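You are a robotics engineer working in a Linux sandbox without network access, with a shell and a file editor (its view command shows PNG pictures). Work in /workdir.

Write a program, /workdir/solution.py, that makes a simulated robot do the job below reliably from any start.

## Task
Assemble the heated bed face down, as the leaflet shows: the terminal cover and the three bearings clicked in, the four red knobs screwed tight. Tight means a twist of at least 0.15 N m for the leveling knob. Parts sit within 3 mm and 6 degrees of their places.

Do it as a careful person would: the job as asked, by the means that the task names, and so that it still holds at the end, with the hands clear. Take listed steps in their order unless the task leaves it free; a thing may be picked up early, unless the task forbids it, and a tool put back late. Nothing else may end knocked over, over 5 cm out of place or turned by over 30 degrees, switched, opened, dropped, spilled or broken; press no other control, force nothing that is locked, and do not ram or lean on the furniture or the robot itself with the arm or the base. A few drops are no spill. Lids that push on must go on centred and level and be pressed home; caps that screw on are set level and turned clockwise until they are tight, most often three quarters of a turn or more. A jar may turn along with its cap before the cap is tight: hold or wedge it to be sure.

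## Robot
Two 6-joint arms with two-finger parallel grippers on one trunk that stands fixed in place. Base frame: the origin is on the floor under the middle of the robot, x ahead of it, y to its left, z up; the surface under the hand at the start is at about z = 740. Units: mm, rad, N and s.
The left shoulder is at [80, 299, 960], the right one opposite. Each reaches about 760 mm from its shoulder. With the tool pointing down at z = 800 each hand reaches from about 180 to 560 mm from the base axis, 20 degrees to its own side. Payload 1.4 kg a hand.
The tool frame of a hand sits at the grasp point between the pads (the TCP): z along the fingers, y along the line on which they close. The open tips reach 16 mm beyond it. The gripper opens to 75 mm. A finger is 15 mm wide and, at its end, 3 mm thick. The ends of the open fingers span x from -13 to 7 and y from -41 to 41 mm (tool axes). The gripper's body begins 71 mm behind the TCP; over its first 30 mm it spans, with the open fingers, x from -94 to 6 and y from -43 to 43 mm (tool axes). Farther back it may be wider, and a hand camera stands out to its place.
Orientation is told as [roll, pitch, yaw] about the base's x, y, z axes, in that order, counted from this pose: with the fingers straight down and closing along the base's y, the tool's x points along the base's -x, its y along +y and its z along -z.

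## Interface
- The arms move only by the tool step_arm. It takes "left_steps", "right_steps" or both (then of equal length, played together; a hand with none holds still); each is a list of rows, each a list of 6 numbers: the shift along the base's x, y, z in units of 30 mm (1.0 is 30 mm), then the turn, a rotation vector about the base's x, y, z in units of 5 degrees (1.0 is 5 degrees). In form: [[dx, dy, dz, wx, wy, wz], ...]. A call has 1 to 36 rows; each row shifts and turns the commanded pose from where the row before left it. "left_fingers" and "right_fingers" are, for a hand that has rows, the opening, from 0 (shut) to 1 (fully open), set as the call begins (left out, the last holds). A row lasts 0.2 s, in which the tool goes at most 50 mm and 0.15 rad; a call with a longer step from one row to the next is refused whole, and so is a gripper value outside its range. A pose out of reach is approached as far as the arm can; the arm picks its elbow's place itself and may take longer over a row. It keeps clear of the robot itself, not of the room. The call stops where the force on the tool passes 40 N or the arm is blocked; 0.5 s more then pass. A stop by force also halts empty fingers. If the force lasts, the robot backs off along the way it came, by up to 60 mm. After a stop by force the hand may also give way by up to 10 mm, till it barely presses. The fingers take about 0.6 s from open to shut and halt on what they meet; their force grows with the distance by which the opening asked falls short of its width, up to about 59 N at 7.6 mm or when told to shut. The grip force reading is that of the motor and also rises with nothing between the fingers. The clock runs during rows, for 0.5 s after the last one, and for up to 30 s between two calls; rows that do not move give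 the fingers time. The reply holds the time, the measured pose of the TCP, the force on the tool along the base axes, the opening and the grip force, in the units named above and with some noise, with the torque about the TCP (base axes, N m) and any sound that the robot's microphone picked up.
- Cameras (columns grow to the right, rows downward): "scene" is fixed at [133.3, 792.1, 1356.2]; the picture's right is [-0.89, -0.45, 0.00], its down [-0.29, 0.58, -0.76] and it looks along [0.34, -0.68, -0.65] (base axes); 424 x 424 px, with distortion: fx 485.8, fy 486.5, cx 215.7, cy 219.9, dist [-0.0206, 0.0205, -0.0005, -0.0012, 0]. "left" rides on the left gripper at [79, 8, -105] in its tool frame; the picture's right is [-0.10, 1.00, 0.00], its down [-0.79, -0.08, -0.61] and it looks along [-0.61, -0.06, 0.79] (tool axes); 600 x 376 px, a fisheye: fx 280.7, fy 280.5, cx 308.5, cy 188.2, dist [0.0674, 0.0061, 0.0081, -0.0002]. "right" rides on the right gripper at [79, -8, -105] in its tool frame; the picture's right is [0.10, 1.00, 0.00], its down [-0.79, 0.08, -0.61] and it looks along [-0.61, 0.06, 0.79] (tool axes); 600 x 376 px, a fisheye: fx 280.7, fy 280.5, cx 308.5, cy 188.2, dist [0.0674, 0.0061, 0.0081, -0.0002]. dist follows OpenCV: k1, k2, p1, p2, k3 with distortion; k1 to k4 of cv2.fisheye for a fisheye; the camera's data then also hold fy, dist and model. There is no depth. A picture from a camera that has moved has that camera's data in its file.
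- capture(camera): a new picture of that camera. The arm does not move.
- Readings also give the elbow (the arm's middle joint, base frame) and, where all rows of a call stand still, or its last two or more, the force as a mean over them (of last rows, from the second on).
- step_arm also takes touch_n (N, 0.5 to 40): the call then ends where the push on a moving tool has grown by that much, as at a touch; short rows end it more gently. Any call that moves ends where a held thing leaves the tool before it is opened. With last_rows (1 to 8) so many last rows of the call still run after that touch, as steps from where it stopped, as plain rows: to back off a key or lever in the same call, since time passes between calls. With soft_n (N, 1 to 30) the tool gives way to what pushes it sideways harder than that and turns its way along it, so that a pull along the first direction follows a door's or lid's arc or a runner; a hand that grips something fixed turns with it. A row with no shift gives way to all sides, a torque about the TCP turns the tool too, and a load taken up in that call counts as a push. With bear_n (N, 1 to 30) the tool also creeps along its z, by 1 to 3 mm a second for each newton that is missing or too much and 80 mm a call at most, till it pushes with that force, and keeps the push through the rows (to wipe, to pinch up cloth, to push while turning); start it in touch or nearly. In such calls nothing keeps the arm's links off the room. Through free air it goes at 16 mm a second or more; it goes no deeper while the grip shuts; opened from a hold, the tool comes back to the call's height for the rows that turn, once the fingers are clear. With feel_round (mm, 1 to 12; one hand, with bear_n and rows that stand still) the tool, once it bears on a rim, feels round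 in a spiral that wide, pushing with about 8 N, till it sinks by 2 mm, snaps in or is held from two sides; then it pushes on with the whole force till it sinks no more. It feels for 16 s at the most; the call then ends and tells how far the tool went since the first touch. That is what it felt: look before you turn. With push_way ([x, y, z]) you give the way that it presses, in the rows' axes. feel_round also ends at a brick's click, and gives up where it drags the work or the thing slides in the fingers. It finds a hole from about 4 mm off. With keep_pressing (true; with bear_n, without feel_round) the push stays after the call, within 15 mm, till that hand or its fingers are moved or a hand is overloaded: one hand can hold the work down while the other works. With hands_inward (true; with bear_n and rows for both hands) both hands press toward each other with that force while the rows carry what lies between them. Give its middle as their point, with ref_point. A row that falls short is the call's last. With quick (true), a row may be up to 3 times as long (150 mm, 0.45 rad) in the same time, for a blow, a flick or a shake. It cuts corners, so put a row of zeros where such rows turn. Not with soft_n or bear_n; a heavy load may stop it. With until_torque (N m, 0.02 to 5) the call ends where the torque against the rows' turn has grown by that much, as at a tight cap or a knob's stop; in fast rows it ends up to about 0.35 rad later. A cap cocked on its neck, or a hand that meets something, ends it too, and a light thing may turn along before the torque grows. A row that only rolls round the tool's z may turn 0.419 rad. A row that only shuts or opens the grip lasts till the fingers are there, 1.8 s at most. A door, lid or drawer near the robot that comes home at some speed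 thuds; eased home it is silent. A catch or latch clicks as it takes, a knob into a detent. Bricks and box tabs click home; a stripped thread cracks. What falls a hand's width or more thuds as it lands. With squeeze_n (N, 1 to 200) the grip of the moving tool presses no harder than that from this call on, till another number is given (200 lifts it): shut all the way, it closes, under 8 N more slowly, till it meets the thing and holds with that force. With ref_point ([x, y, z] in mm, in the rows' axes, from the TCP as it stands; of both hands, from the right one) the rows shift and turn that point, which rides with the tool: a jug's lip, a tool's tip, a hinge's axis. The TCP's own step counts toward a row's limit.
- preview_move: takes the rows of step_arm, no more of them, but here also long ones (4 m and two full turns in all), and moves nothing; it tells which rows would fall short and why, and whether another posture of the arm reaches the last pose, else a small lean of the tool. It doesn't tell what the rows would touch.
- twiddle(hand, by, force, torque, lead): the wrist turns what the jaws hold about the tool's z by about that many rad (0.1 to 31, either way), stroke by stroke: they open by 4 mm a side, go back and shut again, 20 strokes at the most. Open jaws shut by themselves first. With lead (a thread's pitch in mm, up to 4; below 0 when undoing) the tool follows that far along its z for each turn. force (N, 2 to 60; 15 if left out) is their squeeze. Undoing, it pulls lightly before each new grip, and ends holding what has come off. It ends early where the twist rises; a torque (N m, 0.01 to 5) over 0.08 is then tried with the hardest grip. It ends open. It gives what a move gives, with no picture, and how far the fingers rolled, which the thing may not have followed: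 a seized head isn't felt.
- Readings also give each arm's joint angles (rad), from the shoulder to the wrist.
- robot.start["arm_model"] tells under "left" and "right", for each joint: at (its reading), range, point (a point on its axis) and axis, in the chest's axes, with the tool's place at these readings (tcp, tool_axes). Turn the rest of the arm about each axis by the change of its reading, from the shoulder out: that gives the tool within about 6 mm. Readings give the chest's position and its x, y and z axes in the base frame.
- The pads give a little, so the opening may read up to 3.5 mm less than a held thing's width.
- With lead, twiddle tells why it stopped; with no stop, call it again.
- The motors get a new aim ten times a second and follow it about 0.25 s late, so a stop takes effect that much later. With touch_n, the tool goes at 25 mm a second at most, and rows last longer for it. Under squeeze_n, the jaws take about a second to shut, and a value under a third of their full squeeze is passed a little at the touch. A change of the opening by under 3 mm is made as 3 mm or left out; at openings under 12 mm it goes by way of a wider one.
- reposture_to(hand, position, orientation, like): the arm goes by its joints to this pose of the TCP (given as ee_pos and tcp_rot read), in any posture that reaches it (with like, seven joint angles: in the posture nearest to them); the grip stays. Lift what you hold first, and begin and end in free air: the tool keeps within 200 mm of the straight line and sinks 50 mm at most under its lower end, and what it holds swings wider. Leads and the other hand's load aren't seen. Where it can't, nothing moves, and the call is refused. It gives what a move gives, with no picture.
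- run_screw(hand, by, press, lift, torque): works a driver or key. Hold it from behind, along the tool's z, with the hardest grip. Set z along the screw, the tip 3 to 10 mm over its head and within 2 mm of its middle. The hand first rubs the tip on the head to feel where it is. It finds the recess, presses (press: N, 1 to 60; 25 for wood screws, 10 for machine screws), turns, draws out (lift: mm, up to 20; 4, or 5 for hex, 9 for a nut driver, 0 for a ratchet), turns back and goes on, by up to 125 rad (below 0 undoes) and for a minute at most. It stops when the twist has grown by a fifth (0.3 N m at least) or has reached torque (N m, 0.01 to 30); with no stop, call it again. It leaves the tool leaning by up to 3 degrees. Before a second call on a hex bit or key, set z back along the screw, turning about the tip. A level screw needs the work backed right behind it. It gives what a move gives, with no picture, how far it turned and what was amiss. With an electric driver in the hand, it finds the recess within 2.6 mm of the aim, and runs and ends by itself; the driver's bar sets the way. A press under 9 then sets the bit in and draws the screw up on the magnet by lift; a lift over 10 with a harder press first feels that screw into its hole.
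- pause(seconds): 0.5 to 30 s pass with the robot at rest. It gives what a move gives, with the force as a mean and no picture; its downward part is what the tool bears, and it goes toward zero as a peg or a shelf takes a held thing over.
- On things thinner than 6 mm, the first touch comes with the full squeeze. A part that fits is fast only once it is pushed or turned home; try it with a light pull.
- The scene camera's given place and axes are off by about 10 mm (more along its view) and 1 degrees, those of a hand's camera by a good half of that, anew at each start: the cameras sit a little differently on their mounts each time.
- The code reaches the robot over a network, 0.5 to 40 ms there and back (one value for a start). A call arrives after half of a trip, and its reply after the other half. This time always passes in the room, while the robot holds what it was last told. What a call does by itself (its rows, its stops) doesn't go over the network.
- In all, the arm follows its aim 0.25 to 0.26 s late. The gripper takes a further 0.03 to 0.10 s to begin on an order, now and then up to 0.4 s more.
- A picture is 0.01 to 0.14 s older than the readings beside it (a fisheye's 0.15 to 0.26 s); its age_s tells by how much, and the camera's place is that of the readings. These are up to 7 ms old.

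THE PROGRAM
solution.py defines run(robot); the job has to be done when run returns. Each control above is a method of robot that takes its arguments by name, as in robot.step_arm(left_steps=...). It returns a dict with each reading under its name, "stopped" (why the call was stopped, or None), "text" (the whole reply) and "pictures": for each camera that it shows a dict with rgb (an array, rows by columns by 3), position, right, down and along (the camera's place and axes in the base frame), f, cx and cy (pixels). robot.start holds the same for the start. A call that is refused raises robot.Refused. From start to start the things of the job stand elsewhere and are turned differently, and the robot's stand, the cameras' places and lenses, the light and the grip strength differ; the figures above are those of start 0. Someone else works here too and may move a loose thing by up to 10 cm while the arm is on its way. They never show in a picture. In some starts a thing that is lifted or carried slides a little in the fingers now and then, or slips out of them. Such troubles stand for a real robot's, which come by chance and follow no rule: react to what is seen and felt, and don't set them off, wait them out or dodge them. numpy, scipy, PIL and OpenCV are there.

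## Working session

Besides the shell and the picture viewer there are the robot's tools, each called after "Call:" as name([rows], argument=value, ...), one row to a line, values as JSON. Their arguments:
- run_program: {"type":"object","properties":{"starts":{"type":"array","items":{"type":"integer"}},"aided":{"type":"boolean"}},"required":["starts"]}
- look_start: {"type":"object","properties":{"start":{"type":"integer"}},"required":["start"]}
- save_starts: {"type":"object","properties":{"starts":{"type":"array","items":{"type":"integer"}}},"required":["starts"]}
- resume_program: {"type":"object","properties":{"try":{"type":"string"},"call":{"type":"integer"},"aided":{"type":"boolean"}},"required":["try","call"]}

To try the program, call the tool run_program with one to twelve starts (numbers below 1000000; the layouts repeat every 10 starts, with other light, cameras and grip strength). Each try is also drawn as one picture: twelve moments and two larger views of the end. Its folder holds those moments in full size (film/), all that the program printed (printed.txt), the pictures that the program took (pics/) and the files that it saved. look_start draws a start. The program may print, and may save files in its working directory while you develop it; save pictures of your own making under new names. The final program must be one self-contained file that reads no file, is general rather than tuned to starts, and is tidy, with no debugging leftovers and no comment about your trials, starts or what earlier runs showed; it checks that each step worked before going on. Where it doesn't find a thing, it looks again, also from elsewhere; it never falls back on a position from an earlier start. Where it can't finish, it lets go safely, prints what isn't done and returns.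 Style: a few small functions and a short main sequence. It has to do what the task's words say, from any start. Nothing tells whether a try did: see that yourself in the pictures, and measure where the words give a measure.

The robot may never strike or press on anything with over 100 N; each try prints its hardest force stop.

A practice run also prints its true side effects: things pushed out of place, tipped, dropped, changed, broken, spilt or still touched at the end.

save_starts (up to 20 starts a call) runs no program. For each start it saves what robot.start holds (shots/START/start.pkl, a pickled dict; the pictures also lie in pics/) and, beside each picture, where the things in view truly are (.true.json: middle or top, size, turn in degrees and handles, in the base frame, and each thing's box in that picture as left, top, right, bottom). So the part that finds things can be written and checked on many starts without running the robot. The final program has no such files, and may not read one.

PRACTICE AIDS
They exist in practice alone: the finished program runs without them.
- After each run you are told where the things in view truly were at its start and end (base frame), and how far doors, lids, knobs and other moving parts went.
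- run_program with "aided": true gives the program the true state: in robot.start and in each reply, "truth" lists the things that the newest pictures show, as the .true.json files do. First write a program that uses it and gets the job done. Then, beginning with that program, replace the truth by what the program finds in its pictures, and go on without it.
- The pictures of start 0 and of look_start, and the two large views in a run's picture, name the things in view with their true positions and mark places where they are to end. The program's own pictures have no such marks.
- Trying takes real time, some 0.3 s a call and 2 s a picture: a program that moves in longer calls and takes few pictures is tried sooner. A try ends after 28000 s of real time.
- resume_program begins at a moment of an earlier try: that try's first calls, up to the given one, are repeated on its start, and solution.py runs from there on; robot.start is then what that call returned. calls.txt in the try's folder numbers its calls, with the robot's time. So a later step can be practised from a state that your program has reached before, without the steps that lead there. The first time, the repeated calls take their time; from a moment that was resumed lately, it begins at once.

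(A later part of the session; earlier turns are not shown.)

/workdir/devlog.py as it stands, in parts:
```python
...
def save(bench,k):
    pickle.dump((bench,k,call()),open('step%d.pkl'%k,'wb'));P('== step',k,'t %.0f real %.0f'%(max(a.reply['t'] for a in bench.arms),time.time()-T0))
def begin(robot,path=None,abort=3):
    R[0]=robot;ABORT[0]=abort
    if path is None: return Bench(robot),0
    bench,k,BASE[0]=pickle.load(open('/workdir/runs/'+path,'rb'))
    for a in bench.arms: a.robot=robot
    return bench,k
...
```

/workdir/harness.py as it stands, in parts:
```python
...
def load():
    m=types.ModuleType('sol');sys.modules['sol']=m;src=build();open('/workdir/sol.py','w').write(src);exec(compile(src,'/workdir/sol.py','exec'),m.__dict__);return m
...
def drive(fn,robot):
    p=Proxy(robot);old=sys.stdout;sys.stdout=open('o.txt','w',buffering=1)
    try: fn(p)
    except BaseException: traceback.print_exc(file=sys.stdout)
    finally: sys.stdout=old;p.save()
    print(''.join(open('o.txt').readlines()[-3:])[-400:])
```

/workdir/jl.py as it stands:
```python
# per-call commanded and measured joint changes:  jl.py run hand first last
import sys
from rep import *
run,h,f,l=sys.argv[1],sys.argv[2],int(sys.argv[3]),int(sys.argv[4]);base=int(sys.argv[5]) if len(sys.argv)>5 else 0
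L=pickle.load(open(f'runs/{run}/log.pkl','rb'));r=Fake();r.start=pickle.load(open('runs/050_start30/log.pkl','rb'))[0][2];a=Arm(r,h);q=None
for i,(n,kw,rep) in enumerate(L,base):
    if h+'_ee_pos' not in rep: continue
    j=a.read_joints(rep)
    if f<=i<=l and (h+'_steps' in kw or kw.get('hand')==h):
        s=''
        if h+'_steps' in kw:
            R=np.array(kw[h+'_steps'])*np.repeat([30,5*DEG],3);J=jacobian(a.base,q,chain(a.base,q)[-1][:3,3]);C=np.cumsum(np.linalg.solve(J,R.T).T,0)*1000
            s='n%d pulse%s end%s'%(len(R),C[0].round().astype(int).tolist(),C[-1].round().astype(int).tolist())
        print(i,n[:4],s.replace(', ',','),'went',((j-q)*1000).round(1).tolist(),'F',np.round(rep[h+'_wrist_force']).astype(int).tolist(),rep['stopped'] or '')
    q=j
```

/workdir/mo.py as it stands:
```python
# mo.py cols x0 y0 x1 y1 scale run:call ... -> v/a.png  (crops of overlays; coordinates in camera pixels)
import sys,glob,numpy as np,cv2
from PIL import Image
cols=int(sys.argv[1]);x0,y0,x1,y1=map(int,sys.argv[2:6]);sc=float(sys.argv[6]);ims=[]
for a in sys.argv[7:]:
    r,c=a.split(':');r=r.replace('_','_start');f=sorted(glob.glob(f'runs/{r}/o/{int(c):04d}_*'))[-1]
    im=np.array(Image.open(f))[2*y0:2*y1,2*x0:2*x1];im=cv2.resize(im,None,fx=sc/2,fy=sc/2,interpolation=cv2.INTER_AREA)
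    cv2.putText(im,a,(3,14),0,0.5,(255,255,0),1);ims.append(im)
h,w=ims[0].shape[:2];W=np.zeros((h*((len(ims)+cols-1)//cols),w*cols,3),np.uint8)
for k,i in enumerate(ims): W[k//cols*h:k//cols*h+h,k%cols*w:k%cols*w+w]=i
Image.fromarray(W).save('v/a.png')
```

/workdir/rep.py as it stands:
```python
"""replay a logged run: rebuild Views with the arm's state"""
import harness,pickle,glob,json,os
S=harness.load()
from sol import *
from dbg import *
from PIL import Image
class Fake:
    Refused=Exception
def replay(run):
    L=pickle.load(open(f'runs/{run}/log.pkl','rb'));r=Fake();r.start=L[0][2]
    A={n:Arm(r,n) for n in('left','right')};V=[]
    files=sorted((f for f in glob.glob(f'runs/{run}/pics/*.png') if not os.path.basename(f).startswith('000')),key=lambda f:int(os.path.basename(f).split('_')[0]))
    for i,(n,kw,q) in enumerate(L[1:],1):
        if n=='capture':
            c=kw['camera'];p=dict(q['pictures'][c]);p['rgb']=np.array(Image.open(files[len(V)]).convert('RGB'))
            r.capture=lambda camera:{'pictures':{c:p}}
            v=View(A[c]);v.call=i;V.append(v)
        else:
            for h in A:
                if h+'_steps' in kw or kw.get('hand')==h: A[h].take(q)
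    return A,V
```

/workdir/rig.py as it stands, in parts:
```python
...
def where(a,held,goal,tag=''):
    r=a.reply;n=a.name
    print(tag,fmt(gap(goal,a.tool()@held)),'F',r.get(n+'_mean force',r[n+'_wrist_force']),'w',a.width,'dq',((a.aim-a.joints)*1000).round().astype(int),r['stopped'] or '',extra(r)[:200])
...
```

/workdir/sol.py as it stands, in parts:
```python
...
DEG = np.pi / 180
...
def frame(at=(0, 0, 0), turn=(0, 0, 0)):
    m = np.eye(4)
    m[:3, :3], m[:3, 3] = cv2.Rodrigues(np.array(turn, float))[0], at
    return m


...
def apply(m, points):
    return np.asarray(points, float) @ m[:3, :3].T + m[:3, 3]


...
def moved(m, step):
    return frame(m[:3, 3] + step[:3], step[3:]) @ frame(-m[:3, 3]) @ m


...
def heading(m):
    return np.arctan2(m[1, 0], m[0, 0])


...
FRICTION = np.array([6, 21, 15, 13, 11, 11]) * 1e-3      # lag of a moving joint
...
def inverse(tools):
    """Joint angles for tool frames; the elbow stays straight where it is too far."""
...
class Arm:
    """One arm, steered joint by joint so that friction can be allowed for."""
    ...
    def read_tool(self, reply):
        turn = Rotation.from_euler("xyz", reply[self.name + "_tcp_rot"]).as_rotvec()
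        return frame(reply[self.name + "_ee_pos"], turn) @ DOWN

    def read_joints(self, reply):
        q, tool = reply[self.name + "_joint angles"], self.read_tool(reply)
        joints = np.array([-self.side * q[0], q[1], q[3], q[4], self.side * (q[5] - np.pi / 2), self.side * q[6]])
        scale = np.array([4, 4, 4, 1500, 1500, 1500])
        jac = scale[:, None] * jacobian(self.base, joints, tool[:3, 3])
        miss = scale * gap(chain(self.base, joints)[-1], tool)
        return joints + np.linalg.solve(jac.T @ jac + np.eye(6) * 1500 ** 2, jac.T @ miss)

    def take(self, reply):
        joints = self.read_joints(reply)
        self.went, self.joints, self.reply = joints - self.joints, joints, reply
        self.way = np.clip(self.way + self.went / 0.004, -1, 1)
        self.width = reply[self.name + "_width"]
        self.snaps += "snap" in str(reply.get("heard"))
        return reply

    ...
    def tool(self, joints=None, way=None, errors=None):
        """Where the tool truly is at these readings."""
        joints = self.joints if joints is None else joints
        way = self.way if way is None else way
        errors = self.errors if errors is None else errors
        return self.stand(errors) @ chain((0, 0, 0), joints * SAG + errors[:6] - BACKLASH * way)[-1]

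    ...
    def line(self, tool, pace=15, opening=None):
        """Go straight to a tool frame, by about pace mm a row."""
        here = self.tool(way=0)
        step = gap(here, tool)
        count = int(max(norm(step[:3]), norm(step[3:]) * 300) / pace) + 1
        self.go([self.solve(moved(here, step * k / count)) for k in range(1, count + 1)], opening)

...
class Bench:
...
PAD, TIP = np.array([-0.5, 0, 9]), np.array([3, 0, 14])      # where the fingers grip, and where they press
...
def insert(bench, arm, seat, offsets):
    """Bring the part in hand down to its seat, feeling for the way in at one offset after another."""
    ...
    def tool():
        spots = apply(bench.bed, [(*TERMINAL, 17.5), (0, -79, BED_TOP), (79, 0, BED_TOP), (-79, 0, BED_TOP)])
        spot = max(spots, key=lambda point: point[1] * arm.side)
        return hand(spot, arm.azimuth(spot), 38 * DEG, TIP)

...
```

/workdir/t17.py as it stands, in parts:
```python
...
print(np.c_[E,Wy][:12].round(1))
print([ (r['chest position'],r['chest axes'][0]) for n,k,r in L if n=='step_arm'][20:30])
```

View /workdir/runs/052_start31/film.png

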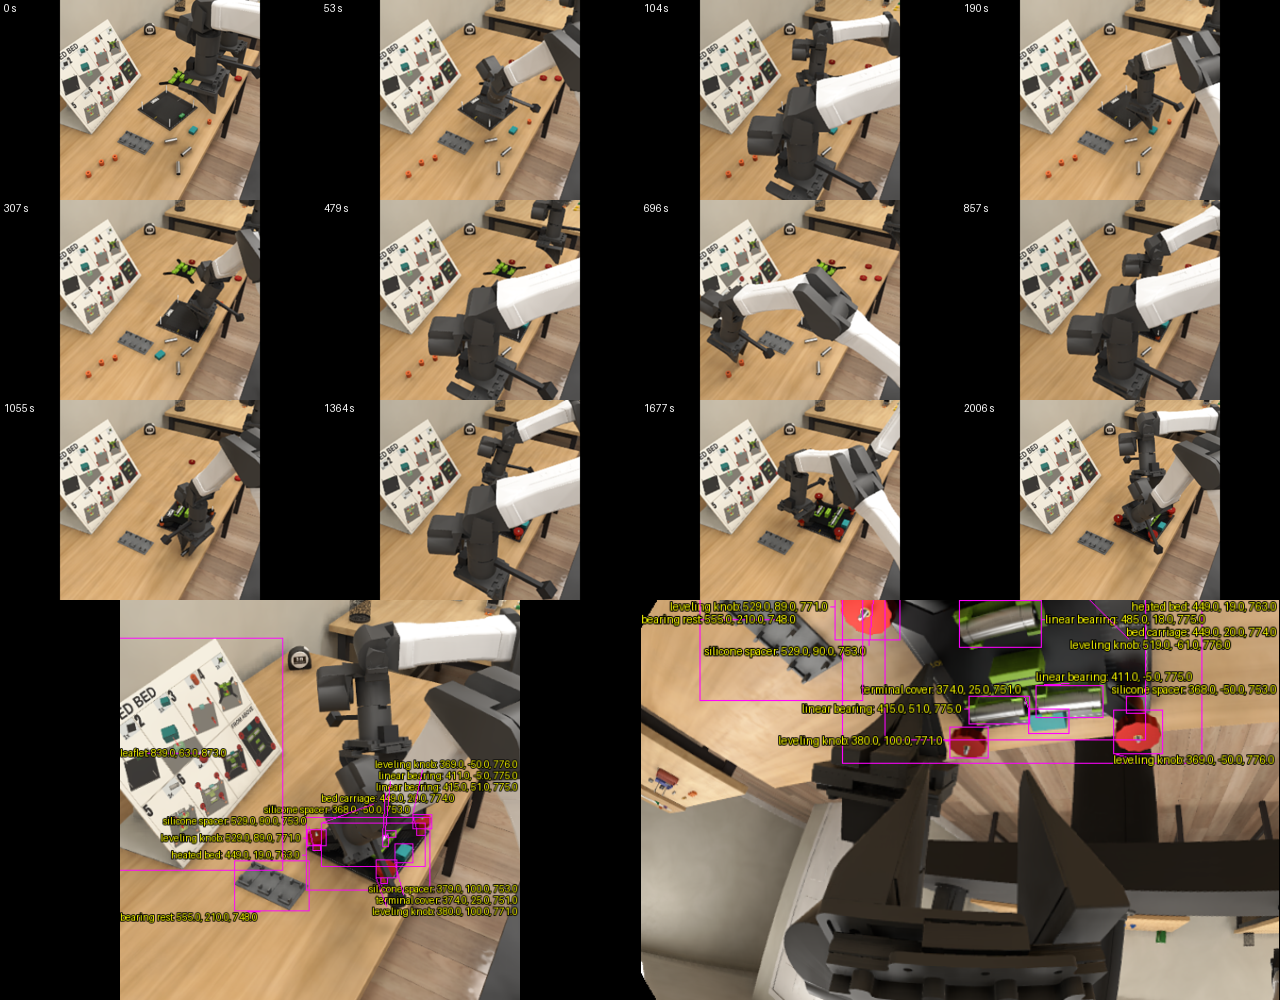

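```bash
cd /workdir && python - <<'E'
import pickle,numpy as np
from rep import *
L=pickle.load(open('/workdir/runs/052_start30/log.pkl','rb'))
for i in list(range(1440,1447))+[1453,1454]:
    n,kw,r=L[i]
    if n!='capture': print(i,n,[k for k in kw],r['t'],r['right_ee_pos'],r['right_wrist_force'],(r['stopped'] or '')[:90])
b,k,c=pickle.load(open('runs/052_start30/step7.pkl','rb'));a=b.arms[0]
for i in (1273,1275,1287,1328,1330,1331):
    n,kw,r=L[i]
    if n=='capture': continue
    a.take(r);t=a.tool();print(i,apply(t,PAD).round(1),'tips',apply(t,[(0,23,14),(0,-23,14)]).round(0).tolist(),r['left_wrist_force'])
print(b.bed[:3,3],heading(b.bed)/DEG)
E
python mo.py 2 150 20 460 300 1.8 052_30:1274 052_30:1329
```

```text
1440 step_arm ['left_steps'] 1967.5 [399.5, -89.6, 752.3] [-0.8, 0.3, 12.1] 
1441 step_arm ['left_steps', 'left_fingers'] 1969.3 [399.5, -89.6, 752.3] [-1.1, -0.2, 11.4] 
1442 step_arm ['left_steps', 'until_torque'] 1977.3 [401.2, -87.5, 753.5] [-1.4, -0.1, 2.4] stopped in row 30 (left hand): the torque grew by the amount asked; the commanded pose is 
1443 reposture_to ['hand', 'position', 'orientation'] 1978.0 [401.4, -87.4, 753.7] [-0.6, -0.2, 2.2] 
1444 step_arm ['left_steps', 'left_fingers'] 1979.7 [401.4, -87.4, 753.7] [-0.8, -0.7, 0.8] 
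1445 step_arm ['left_steps'] 1980.8 [401.3, -87.4, 753.8] [-0.6, -0.5, 1.1] 
1446 step_arm ['left_steps'] 1982.0 [401.3, -87.4, 753.8] [0.6, 0.3, 0.6] 
1453 reposture_to ['hand', 'position', 'orientation'] 1995.5 [401.3, -87.2, 753.8] [-0.8, -0.1, -0.3] 
1454 step_arm ['left_steps', 'left_fingers'] 1997.0 [401.3, -87.2, 753.9] [0.1, -0.1, -0.8] 
1273 [334.3  82.6 805. ] tips [[314.0, 93.0, 800.0], [356.0, 74.0, 800.0]] [-1.3, 0.0, -1.0]
1275 [334.9  83.2 787.1] tips [[314.0, 93.0, 782.0], [356.0, 74.0, 782.0]] [-3.7, 3.0, 8.7]
1287 [335.   82.7 787.2] tips [[314.0, 93.0, 782.0], [356.0, 74.0, 783.0]] [-0.9, 1.1, 9.1]
1328 [335.6  82.1 806. ] tips [[315.0, 92.0, 801.0], [357.0, 73.0, 801.0]] [1.0, 0.4, -0.4]
1330 [336.4  83.5 776.9] tips [[316.0, 94.0, 772.0], [358.0, 75.0, 772.0]] [-0.4, 0.6, -0.4]
1331 [340.1  80.2 777.3] tips [[320.0, 90.0, 772.0], [361.0, 71.0, 773.0]] [3.0, -2.9, -1.1]
[415.223   2.281 740.361] -90.26916068233119
```

View /workdir/v/a.png

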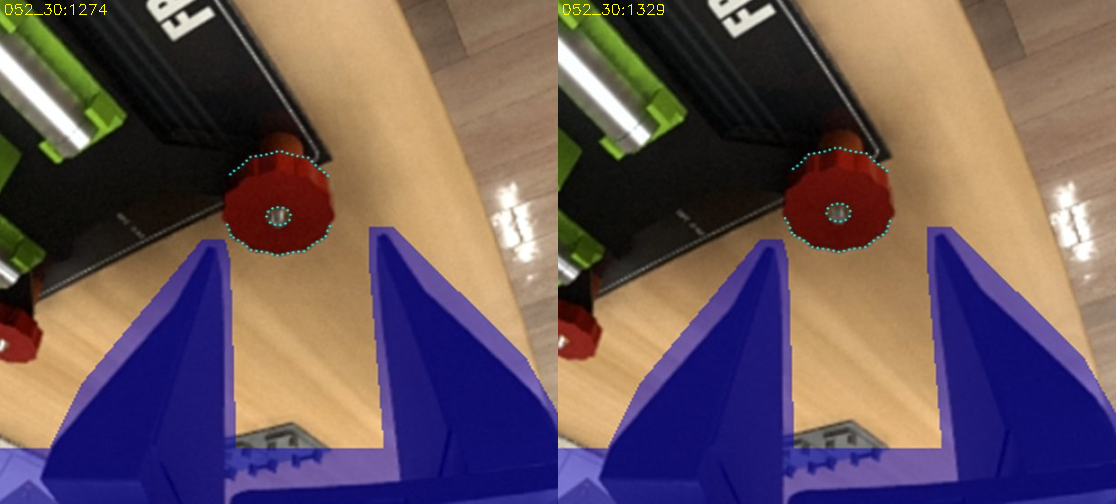

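```bash
cd /workdir && grep -h " load" runs/052_start37/o.txt | tail -8; for s in 30 31; do awk '/MOVE bearing/{f=1} /step 6/{f=0} f' runs/052_start$s/o.txt | grep -E "DAB|seated|placed|press (8|.*snap)|miss" | sed 's/ T[-0-9.]* w.*\]//; s/  */ /g' | awk '/miss/{m=$0;next} /DAB/{print m, "|", $0; next} {print "      ",$0}' | cut -c1-120; done; python mo.py 3 220 50 400 260 2.2 052_37:497 052_37:529 052_37:553 052_37:560 052_31:597 052_30:560 2>&1 | tail -1; ls runs/052_start31/o | grep placed
```

```text
383   load [0.1,-0.,0.1,0.1,-0.4,-0.2] 0.92 shift 0.5 w33.6
499   load [0.4,0.1,-0.5,-0.1,0.3,0.1] 0.48 shift 0.3 w14.0
501   load [-0.6,0.,0.5,-0.2,1.,0.5] 0.67 shift 0.5 w14.0
513   load [-0.4,-0.,0.3,-0.,0.9,-0.] 0.64 shift 0.3 w14.0
526   load [-0.4,0.,0.4,-0.1,0.8,0.1] 0.66 shift 0.3 w14.0
529   load [-0.4,0.1,0.4,-0.,0.8,0.2] 0.68 shift 0.3 w14.0
547   load [-0.2,-0.,0.1,-0.,0.8,-0.1] 0.66 shift 0.4 w14.0
553   load [-0.3,0.1,0.2,-0.,1.,-0.] 0.62 shift 0.5 w14.0
611 miss [-0.37 -0.27] h 0.8 -4.2,-4.,0.1] | 614 DAB 0 0 3.3 F[0, 0, 7] 
       614 seated [-0.4,-0.,0.7,-4.,-3.9,0.1] F[0, 0, 7] 
       618 placed [-0.7,0.6,-0.2,0.,0.,0.] 0.36 T[439, -32, 774] y-91 t0
       635 press 8 [-2. 1.7 -0.8] F[4, -4, 9] 
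       638 press 20 [-3.6 3.6 -3.1] F[2, -1, 19] snap
700 miss [-2.64 2.79] h 2.8 -3.3,-2.9,-0.1] | 701 DAB 0 0 -0.7 F[-3, 2, 3] 
742 miss [-0.7 0.32] h 0.2 -4.7,-3.4,-1.1] | 744 DAB -1 0 0.5 F[0, -1, 6] 
785 miss [-1.19 1.12] h 0.7 -4.,-3.6,-1.1] | 787 DAB 1 0 4.6 F[0, 0, 3] 
       787 seated [0.1,0.3,-0.6,-3.7,-3.7,-1.1] F[0, 0, 3] 
       791 placed [0.,0.2,-0.,0.,0.,0.] 0.19 T[367, -1, 774] y-92 t1
       807 press 8 [-5.4 4.6 -0.9] F[3, -3, 8] 
       809 press 16 [-5.8 5. -1.8] F[2, -1, 15] snap
950 miss [-2.12 1.73] h 2.0 -4.,-3.5,0.] | 951 DAB 0 0 0.8 F[-5, 3, 2] 
992 miss [-2.63 0.78] h 1.8 -3.9,-4.,-0.8] | 994 DAB -1 0 2.1 F[-1, 0, 5] 
1035 miss [-1.81 0.7 ] h 1.3 -3.4,-3.6,0.2] | 1037 DAB 1 0 5.4 F[-1, 0, 2] 
       1037 seated [-0.6,0.,-1.4,-3.1,-3.7,-0.1] F[-1, 0, 2] 
       1041 placed [0.9,0.8,-0.1,0.,0.,0.] 0.21 T[439, 25, 774] y-91 t15
       1057 press 8 [-4.2 3.5 -1.1] F[4, -4, 9] 
       1060 press 20 [-4.2 4.6 -3.5] F[2, -3, 18] snap
636 miss [0.32 0.16] h 2.8 1.1,1.,0.2] | 637 DAB 0 0 3.9 F[-5, 4, 1] 
       638 seated [-1.5,0.6,-0.8,1.8,1.8,0.1] F[-4, 5, 5] 
       642 placed [0.8,0.6,-0.,0.,0.,0.] 0.24 T[407, -19, 774] y-89 t0
       660 press 8 [-0.3 -0.8 -1.8] F[-3, 3, 8] 
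       663 press 20 [-1.2 -0.9 -4.5] F[-4, 3, 18] snap
714 miss [-0.55 0.18] h 3.7 2.4,1.8,-0.1] | 715 DAB 0 0 4.0 F[-9, 6, 0] 
       716 seated [-2.,0.5,-1.1,3.1,2.9,-0.2] F[-8, 5, 6] 
       720 placed [0.9,-0.6,0.,0.,0.,0.] 0.22 T[478, 10, 774] y91 t0
785 miss [ 0.55 -0.22] h 2.1 1.3,2.5,0.6] | 787 DAB 0 0 4.3 F[-6, 6, 3] 
       788 seated [-1.1,0.2,-1.3,2.,3.5,0.5] F[-5, 4, 8] 
       792 placed [1.,2.,0.,0.,0.,0.] 0.41 T[406, 37, 774] y-88 t0
       807 press 8 [ 0.2 -1.7 -1.8] F[-5, 5, 6] 
       810 press 20 [-0.3 -2.8 -4.1] F[2, -2, 18] snap
IndexError: list index out of range
0212_placed.jpg
0642_placed.jpg
0720_placed.jpg
0792_placed.jpg
```

```bash
cd /workdir && awk '$1+0>=640 && $1+0<=701' runs/052_start30/o.txt | grep -v load | cut -c1-130; python jl.py 052_start30 left 655 682 | sed 's/step n3 //; s/, /,/g' | cut -c1-130
```

```text
640 MOVE bearing left cost 0.6 tilt 2 roll -76 w15 [407. 338.] -> [381.   7. 767.] t 866 real 747
642  locate bearing [-1.1,-0.9,-0.,0.,0.,-0.6] 0.63 w30.6 T[402, 329, 747] y-77 t0
656  locate bearing [-0.6,2.2,-0.1,0.,0.,-0.6] 0.77 w13.8 T[402, 329, 747] y-79 t0
658   look [-0.8,0.9,0.8,0.,0.,-0.] 0.84
660   look [-0.8,-2.2,0.4,-0.,-0.1,-0.3] 0.81
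674   look [0.6,1.4,0.8,-0.1,-0.1,0.3] 0.76
674   miss [-1.22 -0.16] h 0.7 -2.,-1.6,-0.5]
687   look [-0.2,-0.,0.6,0.,-0.1,-0.1] 0.76
687   miss [-1.6   2.44] h 1.7 -3.3,-3.2,-0.2]
700   look [0.2,-0.1,0.7,-0.,-0.1,-0.] 0.79
700   miss [-2.64  2.79] h 2.8 -3.3,-2.9,-0.1]
701  DAB 0 0 -0.7 F[-3, 2, 3] T0.02 w13.8/34 dq[0, 43, -21, 11, -4, 3]  
655 step n5 pulse[0,0,0,0,0,0] end[0,0,0,0,0,0] went [0.3,0.1,-0.0,0.0,0.5,0.3] F [0,-1,0] 
657 step n16 pulse[-5,-66,-28,118,-2,5] end[-822,-282,137,121,-5,591] went [-745.5,86.6,-478.9,373.4,-0.2,515.4] F [-4,3,-1] 
659 step n9 pulse[-3,-40,17,26,-1,12] end[-70,128,-128,-2,2,69] went [-59.3,138.3,-155.6,15.3,1.3,62.2] F [-2,2,1] 
661 step n6 pulse[-6,15,8,-35,10,10] end[-5,16,10,-27,1,0] went [-2.0,22.4,-0.1,-24.2,0.0,4.0] F [1,1,1] 
662 pulse[6,28,21,-41,-34,-18] end[6,-5,18,-25,-16,-4] went [3.6,1.8,3.6,-21.3,-12.7,-7.1] F [2,-2,0] 
663 pulse[4,-2,3,-4,-23,20] end[4,-2,4,-5,-6,3] went [2.2,-1.1,5.9,0.3,-3.5,5.7] F [4,-5,0] 
664 pulse[2,-1,6,-18,-21,-18] end[2,-1,6,-6,-4,-4] went [0.0,-0.1,7.2,-8.4,-4.5,-7.0] F [4,-4,0] 
665 pulse[0,-29,9,-3,-19,-29] end[0,-7,8,-2,-2,-15] went [-0.2,-4.3,8.4,-7.1,-4.2,-15.9] F [5,-5,-1] 
666 pulse[0,-26,9,-22,-1,21] end[0,-4,8,-11,0,3] went [0.5,-11.9,10.3,-8.6,0.2,7.1] F [4,-4,0] 
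667 pulse[1,-5,10,-21,0,21] end[1,-5,10,-11,0,4] went [-0.3,-0.4,11.5,-14.0,-0.2,3.2] F [4,-3,-1] 
668 pulse[0,-29,12,-9,0,-20] end[0,-8,11,-8,0,-8] went [0.3,-2.6,0.0,-0.1,0.8,-8.0] F [5,-4,-2] 
669 pulse[-29,3,2,-18,49,31] end[-11,4,0,-6,25,12] went [-11.1,-0.7,6.8,-8.6,23.6,13.0] F [3,-4,0] 
670 pulse[0,-30,8,-4,-1,-13] end[0,-7,7,-3,-1,-2] went [-1.0,-8.5,7.7,-1.5,0.5,0.6] F [3,-4,-1] 
671 pulse[-1,-2,8,-22,22,22] end[-1,-2,8,-10,3,5] went [1.2,0.1,-0.3,-3.3,3.8,1.5] F [4,-3,1] 
672 pulse[1,0,0,-11,-20,-1] end[1,0,0,0,-2,-1] went [-0.1,-0.1,9.2,-13.9,-4.5,0.2] F [4,-5,0] 
673 pulse[0,-28,10,-9,-1,18] end[0,-6,9,-9,0,1] went [0.7,-6.8,7.2,-1.9,0.8,1.7] F [3,-4,0] 
675 pulse[1,-28,8,-2,25,-24] end[1,-6,7,-2,5,-9] went [-0.2,-4.0,4.4,-2.2,6.9,-7.3] F [4,-4,0] 
676 pulse[0,1,4,-21,3,31] end[0,1,4,-10,3,13] went [0.4,0.3,5.2,-11.7,-0.6,11.5] F [4,-4,0] 
677 pulse[0,-27,6,-4,-1,20] end[0,-5,5,-4,-1,3] went [0.8,-8.9,15.6,-9.7,0.4,0.2] F [4,-5,0] 
678 pulse[1,-30,16,-25,-18,-2] end[1,-9,15,-15,-2,-2] went [0.6,-5.8,7.9,-7.5,-1.6,-0.6] F [4,-4,-1] 
679 pulse[1,0,8,-22,0,21] end[1,0,8,-11,0,3] went [-0.2,-0.0,2.1,-3.8,0.8,1.6] F [3,-5,1] 
680 pulse[0,-28,4,4,-20,-36] end[0,-6,2,5,-3,-19] went [-0.2,-6.0,9.5,-7.5,-5.5,-20.2] F [5,-5,0] 
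681 pulse[0,-26,11,-26,19,26] end[0,-4,10,-13,1,7] went [0.2,-8.9,10.7,-12.3,1.3,7.3] F [2,-2,-1] 
682 pulse[0,-5,11,-22,-1,16] end[0,-5,11,-11,-1,-1] went [0.3,-0.3,7.2,-8.6,-1.5,1.9] F [3,-4,-1] 
```

```bash
cd /workdir && cat > t42.py <<'E'
import sys
from rep import *
run,h=sys.argv[1],sys.argv[2]
L=pickle.load(open(f'runs/{run}/log.pkl','rb'));r=Fake();r.start=L[0][2];a=Arm(r,h);q=None
cmd=a.read_tool(L[0][2]);rows=[]
for i,(n,kw,rep) in enumerate(L):
    if h+'_ee_pos' not in rep: continue
    j=a.read_joints(rep)
    if h+'_steps' in kw:
        C=[]
        for row in np.array(kw[h+'_steps'])*np.repeat([30,5*DEG],3): cmd=moved(cmd,row);C.append(inverse(frame(-a.base)@cmd))
        F=np.array(rep[h+'_wrist_force']);rad=F[:2]@[np.cos(j[0]),np.sin(j[0])]
        if len(C)==3 and abs(C[0]-C[1]).max()<1e-3: rows.append((i,*(C[-1]-j)*1e3,rad,*(C[0]-q)*1e3,*(j-q)*1e3,j[2],j[1]))
    if n=='reposture_to' and kw['hand']==h or rep.get('stopped'): cmd=a.read_tool(rep)
    q=j
R=np.array(rows)
for g in np.split(R,np.where(np.diff(R[:,0])>8)[0]+1):
    if len(g)<int(sys.argv[3]): continue
    un=abs(g[:,10])<8;un1=abs(g[:,9])<8
    print('%d-%d n%d'%(g[0,0],g[-1,0],len(g)),'cmd-q',np.median(g[:,1:7],0).round().astype(int).tolist(),'Frad %.1f'%np.median(g[:,7]),'creep J1 %.1f J2 %.1f'%(g[un1,15].mean() if un1.any() else 0,g[un,16].mean() if un.any() else 0),'q1 %.2f q2 %.2f'%(g[-1,-1],g[-1,-2]))
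E
python t42.py 052_start30 left 6; echo; python t42.py 052_start31 left 10
```

```text
182-189 n8 cmd-q [1, 0, 1, -2, 0, -1] Frad -1.4 creep J1 -0.1 J2 0.0 q1 0.99 q2 1.25
202-226 n16 cmd-q [1, -1, 2, -2, -1, -1] Frad 2.1 creep J1 -0.1 J2 0.1 q1 1.01 q2 1.13
252-274 n14 cmd-q [1, 0, 2, -2, -1, -1] Frad -0.8 creep J1 -0.0 J2 -0.1 q1 0.90 q2 1.19
289-351 n48 cmd-q [1, 0, 0, -1, -1, 0] Frad 3.8 creep J1 -0.3 J2 2.6 q1 0.97 q2 1.15
365-416 n36 cmd-q [1, 0, 0, -1, -1, -1] Frad 3.1 creep J1 -0.2 J2 1.8 q1 0.56 q2 1.81
430-457 n24 cmd-q [1, 0, -4, 1, -1, 0] Frad 4.2 creep J1 -0.2 J2 2.5 q1 0.69 q2 1.99
467-514 n39 cmd-q [1, 0, 0, -1, -1, -1] Frad 3.8 creep J1 -0.2 J2 3.0 q1 0.83 q2 1.33
562-610 n40 cmd-q [0, 1, -9, 5, -1, 0] Frad 5.9 creep J1 -0.9 J2 7.8 q1 0.89 q2 1.29
621-632 n12 cmd-q [0, 1, -4, 2, -1, -1] Frad 5.7 creep J1 -0.4 J2 4.5 q1 0.87 q2 1.30
644-784 n121 cmd-q [0, 1, -7, 3, -1, 0] Frad 4.8 creep J1 -0.6 J2 6.2 q1 0.78 q2 1.50
794-805 n12 cmd-q [0, 6, -21, 4, 0, -1] Frad 1.7 creep J1 -1.3 J2 11.2 q1 0.76 q2 1.49
815-829 n13 cmd-q [0, 0, 0, -1, -1, -1] Frad 3.5 creep J1 -0.2 J2 1.1 q1 1.01 q2 1.24
863-883 n17 cmd-q [0, 0, 0, -1, -1, 0] Frad 3.4 creep J1 -0.0 J2 1.9 q1 0.72 q2 1.81
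893-1034 n122 cmd-q [0, 1, -9, 5, -1, 0] Frad 4.9 creep J1 -0.4 J2 7.6 q1 0.83 q2 1.40
1044-1055 n12 cmd-q [0, 3, -10, 7, 0, -1] Frad 1.9 creep J1 -0.1 J2 7.8 q1 0.82 q2 1.38
1276-1287 n12 cmd-q [1, 33, 2, -45, 9, 5] Frad -1.8 creep J1 0.0 J2 0.0 q1 0.50 q2 1.94
1331-1470 n62 cmd-q [1, 0, 1, -5, 0, -2] Frad 2.8 creep J1 -0.1 J2 0.4 q1 0.98 q2 1.14

336-463 n99 cmd-q [0, 1, -1, 0, -1, 0] Frad -2.4 creep J1 0.0 J2 -0.6 q1 1.04 q2 0.96
477-495 n12 cmd-q [0, 1, 2, -3, -1, 0] Frad -3.1 creep J1 0.1 J2 -2.1 q1 0.41 q2 2.04
509-532 n17 cmd-q [0, 1, 1, -3, 0, 0] Frad -4.3 creep J1 0.0 J2 -1.6 q1 0.79 q2 1.43
595-635 n32 cmd-q [1, 1, -1, -2, 0, 0] Frad -2.9 creep J1 0.0 J2 -1.5 q1 0.93 q2 1.16
645-656 n12 cmd-q [1, 1, 10, -7, 0, -1] Frad -3.4 creep J1 -0.0 J2 -9.4 q1 1.00 q2 1.01
669-713 n36 cmd-q [0, 1, 0, -3, -1, -1] Frad -6.5 creep J1 -0.1 J2 -3.9 q1 1.07 q2 0.92
723-734 n12 cmd-q [0, 2, 23, -14, -1, 0] Frad -2.5 creep J1 -0.1 J2 -22.4 q1 1.15 q2 0.71
744-784 n32 cmd-q [1, 1, 1, -3, 0, -2] Frad -4.1 creep J1 -0.1 J2 -2.8 q1 0.91 q2 1.25
1063-1161 n25 cmd-q [0, 1, 0, -4, 1, 1] Frad -3.2 creep J1 0.1 J2 -0.2 q1 0.57 q2 1.86
1174-1264 n39 cmd-q [-5, 5, -9, 7, 0, 10] Frad 1.9 creep J1 -0.1 J2 5.3 q1 0.52 q2 1.98
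```

```bash
cd /workdir && cat > t43.py <<'E'
import sys
from rep import *
import matplotlib;matplotlib.use('Agg');import matplotlib.pyplot as plt
fig,ax=plt.subplots(4,4,figsize=(15,10))
for col,(run,h) in enumerate((('052_start30','left'),('052_start30','right'),('052_start31','left'),('052_start39','left'))):
    L=pickle.load(open(f'runs/{run}/log.pkl','rb'));r=Fake();r.start=L[0][2];a=Arm(r,h);q=a.joints;cmd=a.read_tool(L[0][2]);D=[]
    for i,(n,kw,rep) in enumerate(L):
        if h+'_ee_pos' not in rep: continue
        j=a.read_joints(rep)
        if h+'_steps' in kw:
            C=[]
            for row in np.array(kw[h+'_steps'])*np.repeat([30,5*DEG],3): cmd=moved(cmd,row);C.append(inverse(frame(-a.base)@cmd))
            d=C[-2]-C[-1]
            if len(C)>2: D.append(np.r_[i,np.where((abs(d)>0.004)&((j-q)*np.sign(d)>0.003),C[-2]-j,np.nan),np.sign(d),j])
        if n=='reposture_to' and kw['hand']==h or rep.get('stopped'): cmd=a.read_tool(rep)
        q=j
    D=np.array(D)
    for k in range(4):
        ax[k,col].scatter(D[:,0],D[:,1+k]*1e3,c=D[:,15],s=9,cmap='jet',vmin=.8,vmax=2.4);ax[k,col].set_ylim(-45,45);ax[k,col].grid();ax[k,col].set_title('%s %s J%d'%(run,h,k),fontsize=9)
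plt.tight_layout();plt.savefig('v/a.png',dpi=80)
E
python t43.py
```

```text
Traceback (most recent call last):
  File "/workdir/t43.py", line 3, in <module>
    import matplotlib;matplotlib.use('Agg');import matplotlib.pyplot as plt
    ^^^^^^^^^^^^^^^^^
ModuleNotFoundError: No module named 'matplotlib'
```

View /workdir/v/a.png

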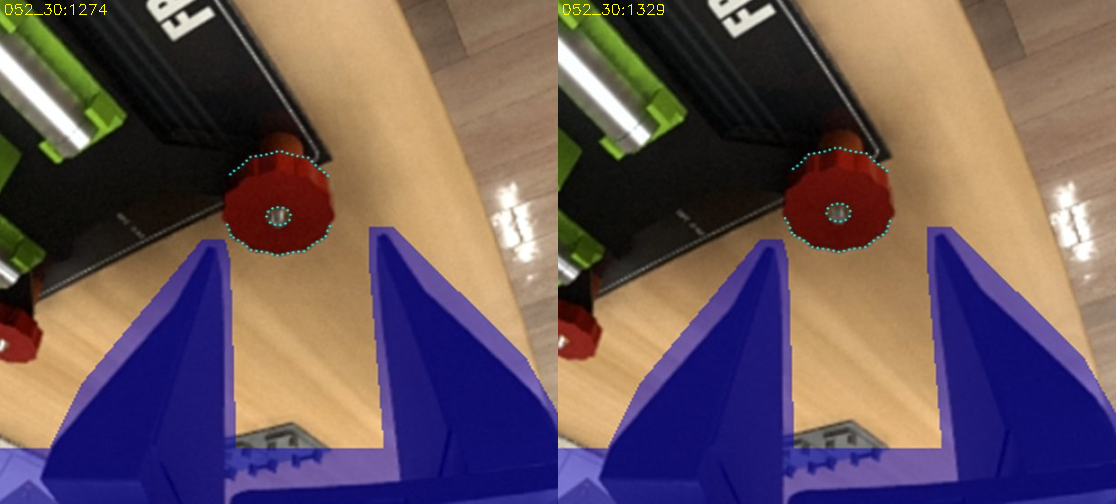

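```bash
cd /workdir && cat > t43.py <<'E'
import sys
from rep import *
for run,h in [x.split(':') for x in sys.argv[1:]]:
    L=pickle.load(open(f'runs/{run}/log.pkl','rb'));r=Fake();r.start=L[0][2];a=Arm(r,h);q=a.joints;cmd=a.read_tool(L[0][2]);D=[];nr=0
    for i,(n,kw,rep) in enumerate(L):
        if h+'_ee_pos' not in rep: continue
        j=a.read_joints(rep)
        if h+'_steps' in kw:
            C=[]
            for row in np.array(kw[h+'_steps'])*np.repeat([30,5*DEG],3): cmd=moved(cmd,row);C.append(inverse(frame(-a.base)@cmd));nr+=1
            d=C[-2]-C[-1] if len(C)>2 else 0
            if len(C)>2: D.append(np.r_[i,nr,np.where((abs(d)>0.004)&((j-q)*np.sign(d)>0.003),C[-2]-j-np.sign(d)*FRICTION,np.nan)])
        if n=='reposture_to' and kw['hand']==h or rep.get('stopped'): cmd=a.read_tool(rep);print('reset',i)
        q=j
    D=np.array(D);print(run,h)
    for g in np.array_split(D,9): print('%4d-%4d rows %d'%(g[0,0],g[-1,0],g[-1,1]),(np.nanmedian(g[:,2:],0)*1e3).round().tolist())
E
python t43.py 052_start30:left 052_start31:left 2>&1 | grep -v Warn
```

```text
  for g in np.array_split(D,9): print('%4d-%4d rows %d'%(g[0,0],g[-1,0],g[-1,1]),(np.nanmedian(g[:,2:],0)*1e3).round().tolist())
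reset 1442
reset 1443
reset 1452
reset 1453
reset 1533
reset 1534
052_start30 left
   2- 265 rows 884 [2.0, 1.0, -3.0, -4.0, -1.0, -1.0]
 266- 395 rows 1343 [0.0, 7.0, -3.0, -3.0, -4.0, -4.0]
 397- 521 rows 1781 [-2.0, 10.0, -12.0, -3.0, -7.0, -0.0]
 522- 680 rows 2244 [-2.0, 5.0, -23.0, 4.0, -4.0, 1.0]
 681- 800 rows 2587 [-12.0, 7.0, -27.0, 8.0, -2.0, 3.0]
 801- 943 rows 3117 [-7.0, 7.0, -22.0, 3.0, -3.0, 4.0]
 944-1062 rows 3463 [-11.0, 16.0, -29.0, 11.0, -4.0, 3.0]
1063-1422 rows 4554 [-0.0, 12.0, -7.0, -15.0, 0.0, -1.0]
1423-1556 rows 5816 [2.0, 1.0, -4.0, -4.0, 3.0, 10.0]
reset 1149
reset 1150
reset 1260
reset 1261
052_start31 left
   2- 206 rows 709 [0.0, 2.0, -6.0, -1.0, -1.0, -2.0]
 207- 382 rows 1132 [5.0, 2.0, -3.0, -2.0, -3.0, -2.0]
 383- 466 rows 1363 [nan, 7.0, nan, -1.0, -8.0, -3.0]
 467- 604 rows 1773 [1.0, -3.0, 7.0, -9.0, -1.0, -4.0]
 605- 693 rows 2104 [5.0, -0.0, 13.0, -13.0, -0.0, -1.0]
 694- 778 rows 2389 [11.0, -4.0, 19.0, -13.0, -1.0, -5.0]
 779-1109 rows 3046 [2.0, -4.0, 9.0, -13.0, 3.0, -3.0]
1110-1197 rows 3968 [-8.0, -6.0, 5.0, -10.0, -4.0, 7.0]
1198-1286 rows 4602 [-19.0, 9.0, -18.0, 6.0, -2.0, 18.0]
```

```bash
cd /workdir && sed -n '300,302p' runs/052_start30/calls.txt | cut -c1-400; ls runs/052_start30; cat > t44.py <<'E'
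import sys,warnings;warnings.simplefilter('ignore')
from rep import *
def test(run,h,mode):
    L=pickle.load(open(f'runs/{run}/log.pkl','rb'));r=Fake();r.start=L[0][2];a=Arm(r,h);q=a.joints;cmd=a.read_tool(L[0][2]);D=[]
    for i,(n,kw,rep) in enumerate(L[:1100]):
        if h+'_ee_pos' not in rep: continue
        j=a.read_joints(rep)
        if h+'_steps' in kw:
            C=[];R=np.array(kw[h+'_steps']);R0=R
            if isinstance(mode,int): R=R.round(mode)
            for row in R*np.repeat([30,5*DEG],3): cmd=moved(cmd,row);C.append(inverse(frame(-a.base)@cmd))
            d=C[-2]-C[-1] if len(C)>2 else 0
            if len(C)>2: D.append(np.r_[i,np.where((abs(d)>0.006)&((j-q)*np.sign(d)>0.003),C[-2]-j-np.sign(d)*FRICTION,np.nan)])
        q=j
    D=np.array(D);M=np.array([np.nanmedian(g[:,1:],0) for g in np.array_split(D,8)])*1e3
    print(run,h,mode,np.sqrt(np.nanmean(M**2,0)).round(1))
for run in('052_start30','052_start31'):
    for mode in(None,1,2,3): test(run,'left',mode)
E
python t44.py
```

```text
300 455.1 s step_arm
301 455.1 s capture
302 456.9 s step_arm
calls.txt
film
film.png
log.pkl
o
o.txt
pics
printed.txt
solution.py
step1.pkl
step2.pkl
step3.pkl
step4.pkl
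step5.pkl
step6.pkl
step7.pkl
step8.pkl
052_start30 left None [ 7.   7.9 20.9  5.6  3.7  2.9]
052_start30 left 1 [ 65.6  90.7 195.8 304.8  72.4 247.6]
052_start30 left 2 [17.9 31.6 47.2 46.9 22.4 28. ]
052_start30 left 3 [ 6.6  8.2 18.3  4.1  3.8  3.7]
052_start31 left None [ 7.4  3.2 10.6  9.2  3.6  3. ]
052_start31 left 1 [ 70.8 260.9 365.  215.   72.2 231.8]
052_start31 left 2 [14.4 18.1 43.5 41.6  6.6 15.1]
052_start31 left 3 [ 6.   7.1 17.8 12.8  4.2  3.4]
```

```bash
cd /workdir && cat > plot.py <<'E'
import numpy as np,cv2
from PIL import Image
def plot(panels,fn='v/a.png',W=1100,H=190):
    ims=[]
    for title,xs,ys,lim,*c in panels:
        im=np.full((H,W,3),255,np.uint8);x0,x1=np.nanmin(xs),np.nanmax(xs)
        Y=lambda y:int(H/2-y/lim*H/2)
        for y in np.arange(-lim,lim,lim/4): cv2.line(im,(0,Y(y)),(W,Y(y)),(120,)*3 if abs(y)<1e-9 else (220,)*3)
        for x in np.linspace(x0,x1,11)[:-1]: X=int((x-x0)/(x1-x0)*W);cv2.line(im,(X,0),(X,H),(220,)*3);cv2.putText(im,'%.4g'%x,(X,H-3),0,.35,(0,0,0))
        for k,(x,y) in enumerate(zip(xs,ys)):
            if np.isfinite(y): cv2.circle(im,(int((x-x0)/(x1-x0)*W),Y(y)),2,(200,0,0) if not c or c[0][k]>0 else (0,0,220),-1)
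        cv2.putText(im,title+' +-%g'%lim,(3,12),0,.45,(0,0,0));im[-1]=0;ims.append(im)
    Image.fromarray(np.vstack(ims)).save(fn)
E
cat > t45.py <<'E'
import sys,warnings;warnings.simplefilter('ignore')
from rep import *
from plot import plot
P=[]
for run,h in [x.split(':') for x in sys.argv[1:]]:
    L=pickle.load(open(f'runs/{run}/log.pkl','rb'));r=Fake();r.start=L[0][2];a=Arm(r,h);q=a.joints;cmd=a.read_tool(L[0][2]);D=[]
    for i,(n,kw,rep) in enumerate(L):
        if h+'_ee_pos' not in rep: continue
        j=a.read_joints(rep)
        if h+'_steps' in kw:
            C=[]
            for row in np.array(kw[h+'_steps'])*np.repeat([30,5*DEG],3): cmd=moved(cmd,row);C.append(inverse(frame(-a.base)@cmd))
            s=np.sign(j-q)
            if len(C)>2: D.append(np.r_[i,np.where(abs(j-q)>0.004,C[-2]-j-s*FRICTION,np.nan),s,np.array(rep['chest position'])-(0,0,960)])
        if n=='reposture_to' and kw['hand']==h or rep.get('stopped'): cmd=a.read_tool(rep)
        q=j
    D=np.array(D);print(abs(D[:,13:]).max(0))
    P+=[('%s J%d'%(run,k),D[:,0],D[:,1+k]*1e3,40,D[:,7+k]) for k in(0,2)]
plot(P)
E
python t45.py 052_start30:left 052_start31:left
```

```text
[0.2 0.  0.2]
[0.2 0.1 0.1]
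```

View /workdir/v/a.png

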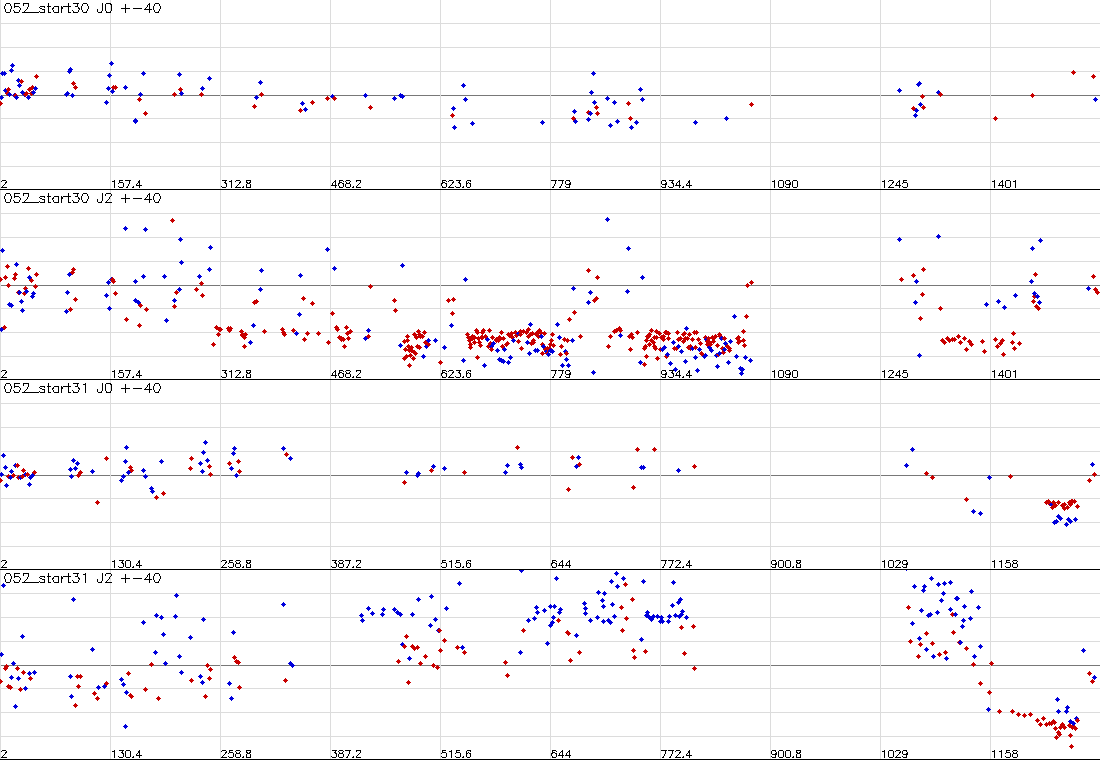

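```bash
cd /workdir && cp solution.py dev_full.py && cat > solution.py <<'E'
import sys
sys.path.insert(0,'/workdir')
import harness
S=harness.load()
from devlog import *
def main(robot):
    b,k=begin(robot);a=b.arms[0];r=robot._r
    def show(tag,rows):
        q=r.preview_move(left_steps=rows);print(tag,{k:v for k,v in q.items() if k not in('pictures','truth')})
    show('zero',[[0,0,0,0,0,0]])
    show('far',[[30,0,0,0,0,0]])
    show('far2',[[30.01,0,0,0,0,0]])
    q=r.step_arm(left_steps=[[0.1,0,0,0,0,0]]);print(q['text'])
def run(robot): harness.drive(main,robot)
E
```

```text
(no output)
```

Call:
run_program(starts=[30], aided=true)

```text
start 30: the program ran to its end; ended at 1 s after 4 calls; force stops 0; side effects: none; picture: runs/053_start30/film.png
truly, at the start (base frame, mm): heated bed middle [470.0, 100.0, 763.0], turned -90.0 degrees; silicone spacer middle [638.0, 140.0, 749.0], turned -167.0 degrees; silicone spacer middle [310.0, 474.0, 749.0], turned 56.0 degrees; silicone spacer middle [471.0, 228.0, 749.0], turned -121.0 degrees; silicone spacer middle [309.0, 434.0, 749.0], turned 115.0 degrees; bed carriage middle [441.0, -232.0, 752.0], turned -83.0 degrees; terminal cover middle [523.0, 428.0, 747.0], turned 69.0 degrees; linear bearing middle [402.0, 329.0, 747.0], turned -77.0 degrees; linear bearing middle [315.0, 232.0, 747.0], turned -21.0 degrees; linear bearing middle [602.0, 303.0, 747.0], turned -72.0 degrees; leveling knob middle [331.0, 20.0, 746.0], turned 42.0 degrees; leveling knob middle [534.0, -90.0, 746.0], turned 155.0 degrees; leveling knob middle [459.0, -67.0, 746.0], turned 168.0 degrees; leveling knob middle [296.0, -202.0, 746.0], turned -168.0 degrees; bearing rest middle [505.0, 310.0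, 748.0], turned -90.0 degrees
truly, at the end (base frame, mm): heated bed middle [470.0, 100.0, 763.0], turned -90.0 degrees; silicone spacer middle [638.0, 140.0, 749.0], turned -167.0 degrees; silicone spacer middle [310.0, 474.0, 749.0], turned 56.0 degrees; silicone spacer middle [471.0, 228.0, 749.0], turned -121.0 degrees; silicone spacer middle [309.0, 434.0, 749.0], turned 115.0 degrees; bed carriage middle [441.0, -232.0, 752.0], turned -83.0 degrees; terminal cover middle [523.0, 428.0, 747.0], turned 69.0 degrees; linear bearing middle [402.0, 329.0, 747.0], turned -77.0 degrees; linear bearing middle [315.0, 232.0, 747.0], turned -21.0 degrees; linear bearing middle [602.0, 303.0, 747.0], turned -72.0 degrees; leveling knob middle [331.0, 20.0, 746.0], turned 42.0 degrees; leveling knob middle [534.0, -90.0, 746.0], turned 155.0 degrees; leveling knob middle [459.0, -67.0, 746.0], turned 168.0 degrees; leveling knob middle [296.0, -202.0, 746.0], turned -168.0 degrees; bearing rest middle [505.0, 310.0, 748.0], turned -90.0 degrees
left joints allow a turn about the tool's z of: [2.269, -1.92]
chest position: [0.1, 0.0, 960.2]
chest axes: [[1.0, 0.0, 0.0], [0.0, 1.0, 0.0], [0.0, 0.0, 1.0]]
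```

```bash
cd /workdir && cat runs/053_start30/o.txt | cut -c1-700
```

```text
zero {'stopped': None, 'text': 'every row is in reach', 'every row is in reach': ''}
far {'stopped': None, 'text': 'left hand would fall short: row 1 (row 1: joint 4 at its end (1 is at the shoulder); short by 767.0 mm and 0.0 rad; no clear posture reaches the last pose from here)', 'left hand would fall short': 'row 1 (row 1: joint 4 at its end (1 is at the shoulder); short by 767.0 mm and 0.0 rad; no clear posture reaches the last pose from here)'}
far2 {'stopped': None, 'text': 'left hand would fall short: row 1 (row 1: joint 4 at its end (1 is at the shoulder); short by 768.0 mm and 0.0 rad; no clear posture reaches the last pose from here)', 'left hand would fall short': 'row 1 (row 1: joint 4 at its end (1 is at the shoulder); short by 768.0 mm and 0.0 rad; no clear posture reaches the last pose from here)'}
t: 0.7
left_ee_pos: [306.3, 252.5, 985.4]
left_tcp_rot: [0.008, -0.005, -0.004]
left_wrist_force: [-2.6, 0.3, -2.1]
left_torque: [-0.01, 0.01, -0.02]
left_width: 75.0
left_finger_force: 0.0
left_joint angles: [0.169, 0.08, 0.0, 1.719, 1.339, 1.581, 0.166]
left_elbow: [101.1, 292.9, 1223.0]
right_ee_pos: [304.9, -383.2, 950.8]
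right_tcp_rot: [0.0, 0.017, -0.009]
right_wrist_force: [0.2, -0.7, -0.3]
right_torque: [0.0, -0.01, 0.0]
right_width: 75.0
right_finger_force: 0.0
right_joint angles: [-0.279, 0.131, 0.0, 1.805, 1.222, 1.576, -0.269]
right_elbow: [112.1, -315.0, 1222.0]
left joints allow a turn about the tool's z of: [2.269, -1.92]
chest position: [0.1, 0.0, 960.2]
chest axes: [[1.0, 0.0, 0.0], [0.0, 1.0, 0.0], [0.0, 0.0, 1.0]]
```

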